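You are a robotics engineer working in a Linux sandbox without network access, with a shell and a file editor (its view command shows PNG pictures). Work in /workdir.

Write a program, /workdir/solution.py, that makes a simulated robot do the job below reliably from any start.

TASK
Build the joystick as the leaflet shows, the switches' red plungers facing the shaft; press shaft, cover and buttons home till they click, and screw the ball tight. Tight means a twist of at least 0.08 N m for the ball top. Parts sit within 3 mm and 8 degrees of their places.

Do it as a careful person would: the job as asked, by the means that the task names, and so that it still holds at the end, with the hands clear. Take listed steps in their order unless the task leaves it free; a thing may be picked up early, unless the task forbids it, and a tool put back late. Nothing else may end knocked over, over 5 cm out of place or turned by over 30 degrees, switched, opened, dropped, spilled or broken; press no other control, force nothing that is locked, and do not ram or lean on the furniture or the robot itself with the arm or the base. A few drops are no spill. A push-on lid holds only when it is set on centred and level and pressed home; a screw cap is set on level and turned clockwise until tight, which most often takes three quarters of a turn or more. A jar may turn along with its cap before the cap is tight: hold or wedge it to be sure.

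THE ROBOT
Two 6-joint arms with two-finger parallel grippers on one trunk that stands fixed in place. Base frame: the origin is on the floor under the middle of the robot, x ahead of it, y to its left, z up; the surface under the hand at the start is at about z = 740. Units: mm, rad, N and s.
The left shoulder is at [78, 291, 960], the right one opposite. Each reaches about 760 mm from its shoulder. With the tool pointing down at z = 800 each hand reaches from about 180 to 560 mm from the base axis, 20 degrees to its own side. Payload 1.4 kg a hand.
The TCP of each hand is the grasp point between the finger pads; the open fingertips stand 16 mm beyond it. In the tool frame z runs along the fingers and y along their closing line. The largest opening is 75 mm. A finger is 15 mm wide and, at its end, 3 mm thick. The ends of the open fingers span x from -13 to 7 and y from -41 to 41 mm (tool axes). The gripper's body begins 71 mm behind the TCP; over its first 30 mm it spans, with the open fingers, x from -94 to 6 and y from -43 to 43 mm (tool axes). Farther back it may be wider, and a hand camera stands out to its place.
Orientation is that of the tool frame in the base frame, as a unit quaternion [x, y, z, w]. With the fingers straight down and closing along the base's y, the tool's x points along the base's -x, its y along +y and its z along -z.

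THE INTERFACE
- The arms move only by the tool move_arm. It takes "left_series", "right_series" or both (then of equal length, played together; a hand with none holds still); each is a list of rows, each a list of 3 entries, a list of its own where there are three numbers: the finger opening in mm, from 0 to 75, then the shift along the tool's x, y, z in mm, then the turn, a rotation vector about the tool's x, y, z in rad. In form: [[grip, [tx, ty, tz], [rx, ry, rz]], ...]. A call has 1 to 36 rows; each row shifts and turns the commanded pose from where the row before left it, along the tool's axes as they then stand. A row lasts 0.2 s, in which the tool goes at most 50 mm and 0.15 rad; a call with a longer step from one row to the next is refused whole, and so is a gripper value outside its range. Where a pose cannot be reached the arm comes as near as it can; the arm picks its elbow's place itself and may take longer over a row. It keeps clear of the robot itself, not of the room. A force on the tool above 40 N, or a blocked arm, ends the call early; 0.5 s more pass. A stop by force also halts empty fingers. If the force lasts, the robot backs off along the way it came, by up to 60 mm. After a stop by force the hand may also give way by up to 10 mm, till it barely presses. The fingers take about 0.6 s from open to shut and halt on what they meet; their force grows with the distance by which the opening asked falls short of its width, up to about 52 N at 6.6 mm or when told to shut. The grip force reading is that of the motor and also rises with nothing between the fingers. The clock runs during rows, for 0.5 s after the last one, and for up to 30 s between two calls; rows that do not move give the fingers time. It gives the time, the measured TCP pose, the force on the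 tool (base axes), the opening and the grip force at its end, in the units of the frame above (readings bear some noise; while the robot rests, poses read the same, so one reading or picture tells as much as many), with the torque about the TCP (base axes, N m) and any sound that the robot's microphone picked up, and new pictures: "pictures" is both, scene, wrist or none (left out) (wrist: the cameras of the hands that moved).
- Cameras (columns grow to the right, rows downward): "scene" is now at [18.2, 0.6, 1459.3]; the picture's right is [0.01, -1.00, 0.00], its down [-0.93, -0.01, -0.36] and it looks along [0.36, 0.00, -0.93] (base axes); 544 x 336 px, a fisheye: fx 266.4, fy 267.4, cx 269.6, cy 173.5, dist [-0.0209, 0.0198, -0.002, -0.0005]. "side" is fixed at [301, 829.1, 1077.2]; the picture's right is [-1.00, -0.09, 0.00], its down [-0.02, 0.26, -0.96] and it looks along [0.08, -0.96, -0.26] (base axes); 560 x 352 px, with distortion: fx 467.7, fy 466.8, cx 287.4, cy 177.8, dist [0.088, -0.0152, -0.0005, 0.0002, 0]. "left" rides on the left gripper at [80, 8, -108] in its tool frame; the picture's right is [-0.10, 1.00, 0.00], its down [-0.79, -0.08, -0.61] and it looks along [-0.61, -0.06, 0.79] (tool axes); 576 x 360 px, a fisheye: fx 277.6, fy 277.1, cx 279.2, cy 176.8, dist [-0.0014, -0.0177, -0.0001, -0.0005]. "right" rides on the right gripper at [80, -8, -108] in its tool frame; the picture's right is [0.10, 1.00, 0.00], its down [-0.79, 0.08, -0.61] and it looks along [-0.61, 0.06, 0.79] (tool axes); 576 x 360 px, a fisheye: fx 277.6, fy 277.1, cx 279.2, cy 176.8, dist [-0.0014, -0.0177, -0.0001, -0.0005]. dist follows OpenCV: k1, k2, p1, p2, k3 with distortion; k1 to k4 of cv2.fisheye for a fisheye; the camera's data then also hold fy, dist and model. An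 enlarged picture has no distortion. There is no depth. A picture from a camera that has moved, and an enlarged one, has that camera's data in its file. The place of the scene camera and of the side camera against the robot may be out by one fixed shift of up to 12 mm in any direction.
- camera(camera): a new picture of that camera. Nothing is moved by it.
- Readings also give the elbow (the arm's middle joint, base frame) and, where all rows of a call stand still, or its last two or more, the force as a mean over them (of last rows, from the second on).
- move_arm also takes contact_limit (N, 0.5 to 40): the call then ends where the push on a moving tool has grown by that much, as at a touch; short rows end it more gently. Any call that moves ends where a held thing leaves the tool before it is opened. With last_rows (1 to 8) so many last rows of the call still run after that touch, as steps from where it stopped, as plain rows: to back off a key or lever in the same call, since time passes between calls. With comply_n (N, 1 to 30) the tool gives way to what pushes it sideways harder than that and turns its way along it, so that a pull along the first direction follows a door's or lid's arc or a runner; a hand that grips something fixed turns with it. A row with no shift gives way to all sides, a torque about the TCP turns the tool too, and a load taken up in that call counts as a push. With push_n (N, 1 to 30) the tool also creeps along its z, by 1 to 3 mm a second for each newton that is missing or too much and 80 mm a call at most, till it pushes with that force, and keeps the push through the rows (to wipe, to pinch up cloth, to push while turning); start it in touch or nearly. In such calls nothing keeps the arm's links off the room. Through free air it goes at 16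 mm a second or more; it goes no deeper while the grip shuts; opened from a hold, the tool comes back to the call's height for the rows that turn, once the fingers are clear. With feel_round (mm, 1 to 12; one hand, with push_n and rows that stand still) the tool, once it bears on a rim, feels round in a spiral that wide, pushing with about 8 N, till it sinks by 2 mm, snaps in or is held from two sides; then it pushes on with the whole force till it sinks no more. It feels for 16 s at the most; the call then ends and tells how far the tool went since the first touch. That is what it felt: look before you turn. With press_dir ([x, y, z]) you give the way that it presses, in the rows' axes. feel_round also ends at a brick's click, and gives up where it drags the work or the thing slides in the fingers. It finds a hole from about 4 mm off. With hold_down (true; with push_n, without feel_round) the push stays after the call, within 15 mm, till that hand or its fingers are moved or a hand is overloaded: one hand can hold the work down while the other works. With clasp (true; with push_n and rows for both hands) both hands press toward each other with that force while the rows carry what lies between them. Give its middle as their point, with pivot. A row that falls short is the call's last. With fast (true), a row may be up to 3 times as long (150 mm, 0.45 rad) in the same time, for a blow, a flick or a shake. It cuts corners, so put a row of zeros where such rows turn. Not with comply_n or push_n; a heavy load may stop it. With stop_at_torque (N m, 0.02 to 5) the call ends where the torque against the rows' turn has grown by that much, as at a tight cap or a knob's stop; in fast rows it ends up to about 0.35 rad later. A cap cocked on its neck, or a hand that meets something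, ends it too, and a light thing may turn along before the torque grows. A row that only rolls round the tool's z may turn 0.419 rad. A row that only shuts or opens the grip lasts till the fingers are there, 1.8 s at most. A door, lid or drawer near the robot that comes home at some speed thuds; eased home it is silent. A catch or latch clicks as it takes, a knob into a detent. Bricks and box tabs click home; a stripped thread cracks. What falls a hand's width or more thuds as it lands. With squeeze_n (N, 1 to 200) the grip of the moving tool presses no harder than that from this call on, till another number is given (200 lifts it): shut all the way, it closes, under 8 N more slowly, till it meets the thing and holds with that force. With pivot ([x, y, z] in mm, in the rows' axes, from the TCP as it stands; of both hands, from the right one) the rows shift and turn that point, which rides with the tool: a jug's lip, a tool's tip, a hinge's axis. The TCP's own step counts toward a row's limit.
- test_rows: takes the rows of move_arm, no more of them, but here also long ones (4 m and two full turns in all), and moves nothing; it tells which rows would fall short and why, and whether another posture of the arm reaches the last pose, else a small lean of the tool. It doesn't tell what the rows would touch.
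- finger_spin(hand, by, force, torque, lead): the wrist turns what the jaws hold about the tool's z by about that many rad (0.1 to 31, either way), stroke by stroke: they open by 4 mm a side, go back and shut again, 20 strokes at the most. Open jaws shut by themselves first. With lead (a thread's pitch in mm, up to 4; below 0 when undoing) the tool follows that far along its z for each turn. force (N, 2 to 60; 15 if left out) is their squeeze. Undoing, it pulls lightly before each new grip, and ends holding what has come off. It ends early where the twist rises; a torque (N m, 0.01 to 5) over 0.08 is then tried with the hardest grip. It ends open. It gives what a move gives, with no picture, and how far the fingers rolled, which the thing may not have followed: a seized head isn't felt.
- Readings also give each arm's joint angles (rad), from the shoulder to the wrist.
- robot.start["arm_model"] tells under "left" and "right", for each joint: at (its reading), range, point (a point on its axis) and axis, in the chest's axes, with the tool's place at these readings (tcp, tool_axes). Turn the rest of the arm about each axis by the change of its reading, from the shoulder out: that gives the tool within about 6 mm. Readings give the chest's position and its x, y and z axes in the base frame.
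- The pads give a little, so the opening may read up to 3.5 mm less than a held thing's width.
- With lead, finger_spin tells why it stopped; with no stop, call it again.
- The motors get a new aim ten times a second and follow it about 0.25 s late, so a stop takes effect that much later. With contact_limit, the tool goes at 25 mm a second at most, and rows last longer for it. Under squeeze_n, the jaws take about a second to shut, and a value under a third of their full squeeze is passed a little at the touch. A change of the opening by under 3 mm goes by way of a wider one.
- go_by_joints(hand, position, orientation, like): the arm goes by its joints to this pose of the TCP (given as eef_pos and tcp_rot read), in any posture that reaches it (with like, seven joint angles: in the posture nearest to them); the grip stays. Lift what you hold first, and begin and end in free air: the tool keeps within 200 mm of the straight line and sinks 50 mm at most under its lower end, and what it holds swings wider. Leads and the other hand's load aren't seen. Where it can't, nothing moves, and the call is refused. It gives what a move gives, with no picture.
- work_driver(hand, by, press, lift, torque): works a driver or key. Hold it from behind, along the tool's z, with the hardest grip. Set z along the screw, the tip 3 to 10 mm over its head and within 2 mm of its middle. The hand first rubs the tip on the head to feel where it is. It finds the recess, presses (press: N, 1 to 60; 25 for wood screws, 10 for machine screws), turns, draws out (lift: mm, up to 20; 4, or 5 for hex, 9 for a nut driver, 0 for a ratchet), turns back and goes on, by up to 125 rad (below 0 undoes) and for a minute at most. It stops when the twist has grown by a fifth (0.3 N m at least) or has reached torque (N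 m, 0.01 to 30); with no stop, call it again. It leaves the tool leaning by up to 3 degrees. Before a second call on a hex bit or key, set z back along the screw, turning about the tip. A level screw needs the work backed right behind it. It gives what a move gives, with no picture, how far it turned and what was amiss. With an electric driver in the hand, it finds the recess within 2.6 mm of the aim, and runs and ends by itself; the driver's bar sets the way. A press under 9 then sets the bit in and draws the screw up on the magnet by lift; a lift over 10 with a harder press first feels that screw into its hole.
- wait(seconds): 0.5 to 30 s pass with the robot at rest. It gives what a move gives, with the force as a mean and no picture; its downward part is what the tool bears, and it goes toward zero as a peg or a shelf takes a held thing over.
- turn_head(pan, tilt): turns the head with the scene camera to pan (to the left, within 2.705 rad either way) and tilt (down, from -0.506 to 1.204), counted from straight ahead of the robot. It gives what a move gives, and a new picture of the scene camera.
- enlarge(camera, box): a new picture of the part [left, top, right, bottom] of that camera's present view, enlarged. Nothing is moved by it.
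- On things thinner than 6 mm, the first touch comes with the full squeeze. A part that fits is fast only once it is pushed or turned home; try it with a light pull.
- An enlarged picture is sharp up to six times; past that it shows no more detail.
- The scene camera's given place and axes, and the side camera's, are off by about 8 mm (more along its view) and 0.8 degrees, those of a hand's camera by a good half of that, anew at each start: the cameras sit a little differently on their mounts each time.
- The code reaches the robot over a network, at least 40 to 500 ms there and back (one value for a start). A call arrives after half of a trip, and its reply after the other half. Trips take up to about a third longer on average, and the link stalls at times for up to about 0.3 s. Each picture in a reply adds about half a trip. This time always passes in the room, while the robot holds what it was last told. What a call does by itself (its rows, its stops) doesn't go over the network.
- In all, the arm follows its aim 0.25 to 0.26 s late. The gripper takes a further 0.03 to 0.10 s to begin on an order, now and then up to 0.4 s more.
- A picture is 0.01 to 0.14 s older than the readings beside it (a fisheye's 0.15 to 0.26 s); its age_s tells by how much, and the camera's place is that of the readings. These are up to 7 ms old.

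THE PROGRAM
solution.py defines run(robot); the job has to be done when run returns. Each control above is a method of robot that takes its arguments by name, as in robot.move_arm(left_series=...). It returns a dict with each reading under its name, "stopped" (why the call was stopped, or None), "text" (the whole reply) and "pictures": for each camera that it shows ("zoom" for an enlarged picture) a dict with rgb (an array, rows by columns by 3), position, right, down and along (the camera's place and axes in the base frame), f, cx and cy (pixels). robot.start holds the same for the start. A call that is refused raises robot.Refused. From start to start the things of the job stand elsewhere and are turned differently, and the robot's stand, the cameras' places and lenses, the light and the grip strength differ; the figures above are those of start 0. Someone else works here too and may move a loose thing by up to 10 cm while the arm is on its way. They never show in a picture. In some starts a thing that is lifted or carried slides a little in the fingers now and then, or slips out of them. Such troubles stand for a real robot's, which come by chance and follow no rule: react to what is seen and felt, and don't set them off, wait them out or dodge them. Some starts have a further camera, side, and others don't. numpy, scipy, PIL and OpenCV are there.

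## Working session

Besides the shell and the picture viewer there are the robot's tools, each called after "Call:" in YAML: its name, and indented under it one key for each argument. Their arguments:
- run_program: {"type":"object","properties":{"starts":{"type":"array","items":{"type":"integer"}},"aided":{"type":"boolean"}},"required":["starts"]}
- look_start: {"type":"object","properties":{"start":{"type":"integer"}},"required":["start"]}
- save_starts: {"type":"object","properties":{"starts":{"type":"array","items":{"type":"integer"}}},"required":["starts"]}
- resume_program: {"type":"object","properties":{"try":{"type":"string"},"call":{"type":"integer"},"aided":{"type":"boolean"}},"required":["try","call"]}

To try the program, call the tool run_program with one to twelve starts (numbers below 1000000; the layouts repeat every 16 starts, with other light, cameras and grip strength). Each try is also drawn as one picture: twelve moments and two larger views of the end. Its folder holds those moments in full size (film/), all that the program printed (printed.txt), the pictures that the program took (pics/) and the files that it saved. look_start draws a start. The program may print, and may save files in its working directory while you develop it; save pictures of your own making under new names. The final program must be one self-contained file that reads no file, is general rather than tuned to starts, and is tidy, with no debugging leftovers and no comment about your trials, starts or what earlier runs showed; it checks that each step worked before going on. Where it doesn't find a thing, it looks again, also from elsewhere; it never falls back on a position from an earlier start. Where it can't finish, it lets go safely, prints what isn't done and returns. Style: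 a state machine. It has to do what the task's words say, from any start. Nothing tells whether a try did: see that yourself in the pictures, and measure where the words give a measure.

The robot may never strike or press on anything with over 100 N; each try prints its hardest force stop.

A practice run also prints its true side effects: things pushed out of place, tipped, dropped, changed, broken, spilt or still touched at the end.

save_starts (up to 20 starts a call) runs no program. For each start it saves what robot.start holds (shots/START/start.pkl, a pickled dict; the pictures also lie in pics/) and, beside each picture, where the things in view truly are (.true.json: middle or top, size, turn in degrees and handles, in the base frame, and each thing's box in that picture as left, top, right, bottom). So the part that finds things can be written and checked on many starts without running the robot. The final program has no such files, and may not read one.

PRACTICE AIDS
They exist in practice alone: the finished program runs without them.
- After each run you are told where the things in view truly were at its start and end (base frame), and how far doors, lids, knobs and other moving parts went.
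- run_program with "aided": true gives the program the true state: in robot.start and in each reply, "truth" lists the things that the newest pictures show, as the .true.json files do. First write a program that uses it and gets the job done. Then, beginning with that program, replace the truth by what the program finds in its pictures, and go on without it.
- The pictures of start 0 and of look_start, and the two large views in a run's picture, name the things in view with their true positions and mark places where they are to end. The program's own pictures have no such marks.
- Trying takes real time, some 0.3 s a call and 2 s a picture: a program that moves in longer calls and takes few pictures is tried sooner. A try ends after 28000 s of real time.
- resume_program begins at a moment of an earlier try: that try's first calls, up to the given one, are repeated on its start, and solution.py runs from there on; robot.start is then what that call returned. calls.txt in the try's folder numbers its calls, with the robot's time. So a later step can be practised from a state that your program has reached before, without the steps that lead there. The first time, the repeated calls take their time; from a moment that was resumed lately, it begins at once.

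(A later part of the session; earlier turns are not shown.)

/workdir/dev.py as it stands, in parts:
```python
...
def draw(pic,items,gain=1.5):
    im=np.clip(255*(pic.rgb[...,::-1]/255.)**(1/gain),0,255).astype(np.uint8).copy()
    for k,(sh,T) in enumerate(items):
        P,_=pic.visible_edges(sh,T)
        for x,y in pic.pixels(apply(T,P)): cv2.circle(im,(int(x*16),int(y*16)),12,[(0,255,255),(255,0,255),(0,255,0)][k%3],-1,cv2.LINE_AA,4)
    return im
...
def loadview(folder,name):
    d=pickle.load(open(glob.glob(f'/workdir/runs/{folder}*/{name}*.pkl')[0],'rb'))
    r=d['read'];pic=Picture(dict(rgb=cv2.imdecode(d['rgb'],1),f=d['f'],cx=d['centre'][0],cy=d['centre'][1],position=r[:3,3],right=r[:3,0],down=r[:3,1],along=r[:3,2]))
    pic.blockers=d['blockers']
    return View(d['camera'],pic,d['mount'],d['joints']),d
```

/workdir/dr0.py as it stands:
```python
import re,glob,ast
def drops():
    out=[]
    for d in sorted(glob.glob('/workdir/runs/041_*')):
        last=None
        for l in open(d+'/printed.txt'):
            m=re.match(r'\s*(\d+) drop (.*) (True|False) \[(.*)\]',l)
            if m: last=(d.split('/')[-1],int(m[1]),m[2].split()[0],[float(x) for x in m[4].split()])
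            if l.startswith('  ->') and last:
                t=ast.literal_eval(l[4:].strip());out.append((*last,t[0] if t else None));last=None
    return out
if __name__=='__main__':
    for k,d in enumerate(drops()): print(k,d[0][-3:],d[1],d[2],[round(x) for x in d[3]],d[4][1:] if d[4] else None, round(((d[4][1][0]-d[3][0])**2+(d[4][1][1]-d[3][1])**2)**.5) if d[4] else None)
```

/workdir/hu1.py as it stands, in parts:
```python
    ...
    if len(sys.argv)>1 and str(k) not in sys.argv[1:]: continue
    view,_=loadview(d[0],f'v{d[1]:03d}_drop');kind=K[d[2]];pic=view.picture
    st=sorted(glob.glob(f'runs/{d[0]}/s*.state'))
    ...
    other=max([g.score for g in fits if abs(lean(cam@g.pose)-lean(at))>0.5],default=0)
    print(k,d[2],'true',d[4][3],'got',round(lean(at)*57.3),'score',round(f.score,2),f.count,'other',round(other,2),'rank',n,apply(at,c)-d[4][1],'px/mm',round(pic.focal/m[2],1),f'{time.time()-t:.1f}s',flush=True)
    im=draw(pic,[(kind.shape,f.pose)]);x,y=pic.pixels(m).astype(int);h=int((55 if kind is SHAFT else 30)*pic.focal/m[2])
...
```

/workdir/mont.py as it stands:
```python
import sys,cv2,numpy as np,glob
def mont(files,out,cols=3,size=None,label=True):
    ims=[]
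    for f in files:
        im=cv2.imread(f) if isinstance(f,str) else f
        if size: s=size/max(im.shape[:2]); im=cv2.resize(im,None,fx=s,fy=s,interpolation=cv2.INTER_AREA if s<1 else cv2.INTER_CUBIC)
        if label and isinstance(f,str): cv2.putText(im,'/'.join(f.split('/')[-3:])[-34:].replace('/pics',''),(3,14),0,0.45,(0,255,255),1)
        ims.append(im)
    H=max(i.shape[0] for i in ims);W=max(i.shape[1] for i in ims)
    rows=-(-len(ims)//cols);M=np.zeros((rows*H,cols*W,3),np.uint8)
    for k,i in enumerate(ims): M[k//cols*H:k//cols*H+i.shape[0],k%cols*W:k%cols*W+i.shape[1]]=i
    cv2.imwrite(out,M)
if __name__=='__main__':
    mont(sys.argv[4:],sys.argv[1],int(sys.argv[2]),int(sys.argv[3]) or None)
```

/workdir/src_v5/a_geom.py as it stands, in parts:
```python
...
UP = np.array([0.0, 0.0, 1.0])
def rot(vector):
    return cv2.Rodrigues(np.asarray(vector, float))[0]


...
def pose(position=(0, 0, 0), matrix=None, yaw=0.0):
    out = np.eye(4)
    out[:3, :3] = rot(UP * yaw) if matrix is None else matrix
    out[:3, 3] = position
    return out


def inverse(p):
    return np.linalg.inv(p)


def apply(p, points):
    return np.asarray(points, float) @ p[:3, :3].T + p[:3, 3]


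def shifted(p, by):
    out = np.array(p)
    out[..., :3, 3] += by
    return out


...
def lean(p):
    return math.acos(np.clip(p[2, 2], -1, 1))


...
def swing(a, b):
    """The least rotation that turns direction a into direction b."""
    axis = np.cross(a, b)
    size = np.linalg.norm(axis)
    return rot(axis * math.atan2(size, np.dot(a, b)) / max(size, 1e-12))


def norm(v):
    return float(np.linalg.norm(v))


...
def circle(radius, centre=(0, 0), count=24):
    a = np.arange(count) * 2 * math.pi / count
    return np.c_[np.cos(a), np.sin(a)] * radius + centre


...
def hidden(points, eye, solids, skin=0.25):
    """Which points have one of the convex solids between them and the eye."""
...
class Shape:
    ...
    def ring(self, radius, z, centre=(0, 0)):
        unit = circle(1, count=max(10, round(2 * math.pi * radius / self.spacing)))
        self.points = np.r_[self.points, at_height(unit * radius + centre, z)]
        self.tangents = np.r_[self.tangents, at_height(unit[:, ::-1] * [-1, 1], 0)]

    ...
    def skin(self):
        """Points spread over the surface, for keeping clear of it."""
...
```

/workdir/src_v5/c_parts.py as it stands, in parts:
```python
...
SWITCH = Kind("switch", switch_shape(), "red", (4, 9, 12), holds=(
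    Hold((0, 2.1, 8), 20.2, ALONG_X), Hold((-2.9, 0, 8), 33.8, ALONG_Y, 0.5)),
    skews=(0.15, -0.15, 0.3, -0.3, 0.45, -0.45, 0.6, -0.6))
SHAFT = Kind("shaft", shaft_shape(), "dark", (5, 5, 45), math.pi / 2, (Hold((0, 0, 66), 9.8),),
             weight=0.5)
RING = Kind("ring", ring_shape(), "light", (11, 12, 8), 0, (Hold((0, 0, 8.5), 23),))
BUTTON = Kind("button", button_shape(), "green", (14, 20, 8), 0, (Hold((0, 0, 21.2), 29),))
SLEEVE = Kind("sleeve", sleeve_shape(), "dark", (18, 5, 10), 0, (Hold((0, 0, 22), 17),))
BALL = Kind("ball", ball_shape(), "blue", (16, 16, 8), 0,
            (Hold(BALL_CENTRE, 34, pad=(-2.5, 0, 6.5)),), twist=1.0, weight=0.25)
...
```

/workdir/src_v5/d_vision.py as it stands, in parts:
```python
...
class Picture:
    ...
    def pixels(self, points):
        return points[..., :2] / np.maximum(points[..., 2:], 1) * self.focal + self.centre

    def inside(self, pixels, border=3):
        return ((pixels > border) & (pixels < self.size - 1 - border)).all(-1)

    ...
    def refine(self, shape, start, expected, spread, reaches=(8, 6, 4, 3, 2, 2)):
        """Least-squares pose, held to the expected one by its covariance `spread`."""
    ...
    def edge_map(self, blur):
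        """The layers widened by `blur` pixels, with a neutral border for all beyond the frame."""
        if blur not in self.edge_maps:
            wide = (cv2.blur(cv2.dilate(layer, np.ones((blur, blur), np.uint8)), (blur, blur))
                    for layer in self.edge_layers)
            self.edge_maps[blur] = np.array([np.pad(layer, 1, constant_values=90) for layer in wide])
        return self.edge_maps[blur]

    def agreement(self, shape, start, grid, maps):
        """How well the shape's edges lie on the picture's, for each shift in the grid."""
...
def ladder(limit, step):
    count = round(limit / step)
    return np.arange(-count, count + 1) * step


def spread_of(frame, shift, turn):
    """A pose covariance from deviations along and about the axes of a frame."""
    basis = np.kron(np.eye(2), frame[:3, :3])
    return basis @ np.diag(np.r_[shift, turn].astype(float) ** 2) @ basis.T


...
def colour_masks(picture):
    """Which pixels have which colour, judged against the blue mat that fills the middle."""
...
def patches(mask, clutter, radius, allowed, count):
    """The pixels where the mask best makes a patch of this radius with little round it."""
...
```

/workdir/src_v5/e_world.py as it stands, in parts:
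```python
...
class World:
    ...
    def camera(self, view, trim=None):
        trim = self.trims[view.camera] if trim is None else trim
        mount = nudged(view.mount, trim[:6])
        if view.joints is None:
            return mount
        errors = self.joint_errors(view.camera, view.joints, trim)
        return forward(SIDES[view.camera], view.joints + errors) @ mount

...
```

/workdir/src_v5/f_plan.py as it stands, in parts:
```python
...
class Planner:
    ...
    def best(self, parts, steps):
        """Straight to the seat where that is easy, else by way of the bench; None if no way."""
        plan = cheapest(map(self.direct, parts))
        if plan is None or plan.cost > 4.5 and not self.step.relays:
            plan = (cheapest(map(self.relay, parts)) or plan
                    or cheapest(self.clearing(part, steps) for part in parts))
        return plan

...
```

View /workdir/pics/m.png

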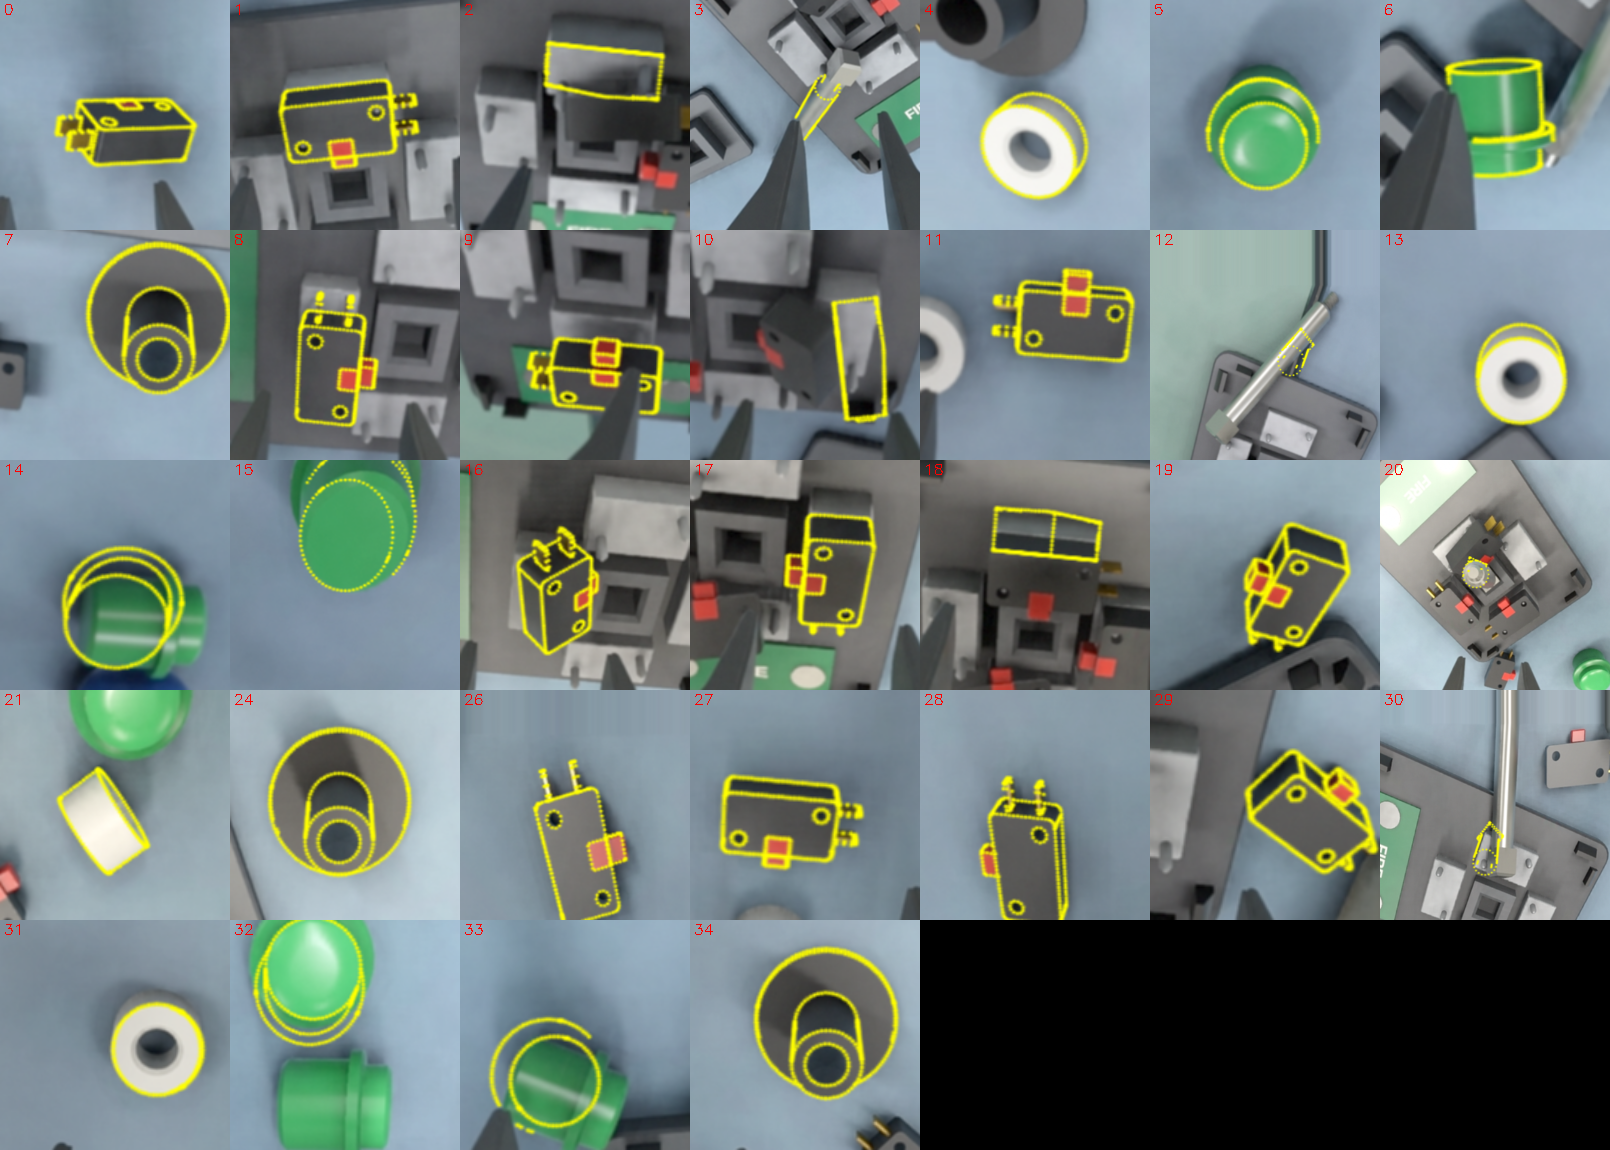

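```bash
cd /workdir; cat > hu2.py <<'E'
from dev import *
from dr0 import drops
K={'switch':SWITCH,'shaft':SHAFT,'ring':RING,'button':BUTTON,'sleeve':SLEEVE,'ball':BALL}
for hole in [(10,4),(-10,-4)]: SWITCH.shape.ring(1.79,0,hole)
RING.shape.ring(6.5,0)
SPOT={SWITCH:((0,8.5,6.5),3.2),BUTTON:((0,0,14),6.4),RING:((0,0,6),6.4),SLEEVE:((0,0,10),12),SHAFT:((0,0,45),24)}
def attitudes(kind,size=4.5):
    reach=np.ptp(kind.shape.skin,axis=0).max()/2
    count=round(4*math.pi*(reach/size)**2)
    z=np.linspace(1,-1,count);a=np.arange(count)*2.39996
    axes=np.c_[np.sqrt(1-z*z)*np.cos(a),np.sqrt(1-z*z)*np.sin(a),z]
    return [swing(UP,axis)@rot(UP*t) for axis in axes for t in np.arange(0,kind.period+1e-3,size/kind.radius)]
def girth(self,shape,at):
    return cv2.arcLength(cv2.convexHull(np.float32(self.pixels(apply(at,shape.skin)))),True)
def hunt(self,kind,middle,stride=1.6,top=100,size=4.5):
    shape=kind.shape;centre,shift=SPOT[kind]
    maps=self.edge_map(2*round(stride*self.focal/middle[2]/2)+1)
    grid=np.array([[x,y,0] for x in ladder(shift,stride) for y in ladder(shift,stride)])
    found=[];base=maps.mean()
    for at in attitudes(kind,size):
        start=pose(middle,at)@pose(-np.array(centre))
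        merit=self.agreement(shape,start,grid,maps)
        found.append(((merit.max()-base)*girth(self,shape,start)**.5,shifted(start,grid[merit.argmax()])))
    found.sort(key=lambda f:-f[0])
    ray=pose(matrix=swing(UP,middle/norm(middle)))
    fits=[]
    for _,start in found[:top]:
        spread=spread_of(ray,[4,4,12],[0.2]*3)
        f=self.refine(shape,start,start,spread,(10,8,6,4,3,2,2));fits.append(f)
    k=max(range(len(fits)),key=lambda k:(fits[k].merit-0.3)*girth(self,shape,fits[k].pose)**.5);best=fits[k]
    return self.refine(shape,best.pose,best.pose,spread),k,fits,(shape.skin.max(0)+shape.skin.min(0))/2
if __name__=='__main__':
  rg=np.random.default_rng(0);ims=[]
  for k,d in enumerate(drops()):
    if len(sys.argv)>1 and str(k) not in sys.argv[1:]: continue
    view,_=loadview(d[0],f'v{d[1]:03d}_drop');kind=K[d[2]];pic=view.picture
    cam=World().camera(view);m=apply(inverse(cam),d[4][1])
    if not pic.inside(pic.pixels(m),20) or hidden(m[None],np.zeros(3),pic.blockers)[0] or kind is BALL: continue
    seed=m
    if kind.colour!='dark':
        mask=colour_masks(pic)[kind.colour] if kind is RING else None
        r,g,b=np.moveaxis(pic.tone,2,0)
        if kind is SWITCH: mask=(r-g>0.4)
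        if kind is BUTTON: mask=(g-(r+b)/2>0.3)
        s=pic.focal/m[2];ps=list(patches(mask,mask*0,kind.patch[0]*s,1,6))
        if not ps: print(k,'no patch');continue
        p=min(ps,key=lambda p:norm(p-pic.pixels(m)));seed=np.r_[(p-pic.centre)/pic.focal,1]*m[2]
    t=time.time();f,n,fits,c=hunt(pic,kind,seed*(1+rg.normal(0,0.04)))
    at=cam@f.pose
    other=max([g.score for g in fits if abs(lean(cam@g.pose)-lean(at))>0.5],default=0)
    print(k,d[2],'true',d[4][3],'got',round(lean(at)*57.3),'score',round(f.score,2),f.count,'other',round(other,2),'rank',n,apply(at,c)-d[4][1],f'{time.time()-t:.1f}s',flush=True)
    im=draw(pic,[(kind.shape,f.pose)]);cv2.circle(im,tuple(pic.pixels(seed).astype(int).tolist()),2,(255,0,0),-1);x,y=pic.pixels(m).astype(int);h=int((55 if kind is SHAFT else 33)*pic.focal/m[2])
    im=cv2.resize(cv2.getRectSubPix(im,(2*h,2*h),(float(x),float(y))),(230,230));cv2.putText(im,str(k),(3,14),0,.5,(0,0,255));ims.append(im)
  while len(ims)%7: ims.append(ims[0]*0)
  cv2.imwrite('pics/m.png',np.vstack([np.hstack(ims[i:i+7]) for i in range(0,len(ims),7)]))
E
export OMP_NUM_THREADS=1 OPENBLAS_NUM_THREADS=1; time python3 hu2.py 0 2 3 4 5 6 9 10 12 14 15 16 18 20 21 28 30 31 32 33 34
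```

```text
0 switch true 90 got 90 score 0.82 261 other 0.64 rank 10 [ 0.08 -5.09 -2.94] 16.7s
2 switch true 48 got 142 score 0.79 209 other 0.71 rank 53 [ 7.29 13.92  8.43] 16.1s
3 shaft true 110 got 110 score 0.76 137 other 0.59 rank 35 [ 1.98 -0.48 -0.96] 18.2s
4 ring true 180 got 4 score 0.77 176 other 0.76 rank 0 [-0.25  6.86  2.36] 1.3s
5 button true 0 got 3 score 0.86 162 other 0.62 rank 6 [ 2.92 -3.81 -2.96] 2.2s
6 button true 65 got 67 score 0.82 194 other 0.57 rank 0 [ 3.55 -4.09 -7.06] 2.1s
9 switch true 0 got 5 score 0.86 280 other 0.88 rank 0 [7.83 4.87 2.32] 16.2s
10 switch true 37 got 33 score 0.66 228 other 0.55 rank 34 [2.51 2.84 1.85] 16.8s
12 shaft true 108 got 34 score 0.64 185 other 0.56 rank 94 [-2.09 10.54  8.89] 20.2s
14 button true 81 got 82 score 0.67 266 other 0.57 rank 36 [ 5.15 16.79  3.21] 2.3s
15 button true 178 got 175 score 0.53 167 other 0.48 rank 3 [-9.8  -4.82 -8.49] 2.3s
16 switch true 38 got 38 score 0.78 279 other 0.53 rank 1 [0.32 3.57 4.77] 16.8s
18 switch true 0 got 60 score 0.62 229 other 0.64 rank 95 [-5.38  2.63 25.96] 17.0s
20 shaft true 23 got 124 score 0.39 166 other 0.41 rank 70 [-13.89  11.94  16.8 ] 19.7s
21 ring true 90 got 81 score 0.71 181 other 0.44 rank 8 [4.52 0.19 5.36] 1.3s
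28 switch true 180 got 178 score 0.87 269 other 0.74 rank 13 [5.21 8.95 5.93] 16.3s
30 shaft true 111 got 116 score 0.82 131 other 0.58 rank 7 [-2.78 16.76  9.82] 19.2s
31 ring true 0 got 177 score 0.78 175 other 0.78 rank 5 [-2.02 10.68  3.56] 1.3s
32 button true 81 got 77 score 0.82 209 other 0.53 rank 0 [ -3.98 -18.5    0.96] 2.3s
33 button true 81 got 77 score 0.72 220 other 0.6 rank 0 [ -4.16 -16.36   3.34] 2.3s
34 sleeve true 0 got 2 score 0.96 353 other 0.93 rank 2 [-2.2   4.94  2.52] 2.8s
real	3m35.065s
user	3m34.614s
sys	0m0.360s
```

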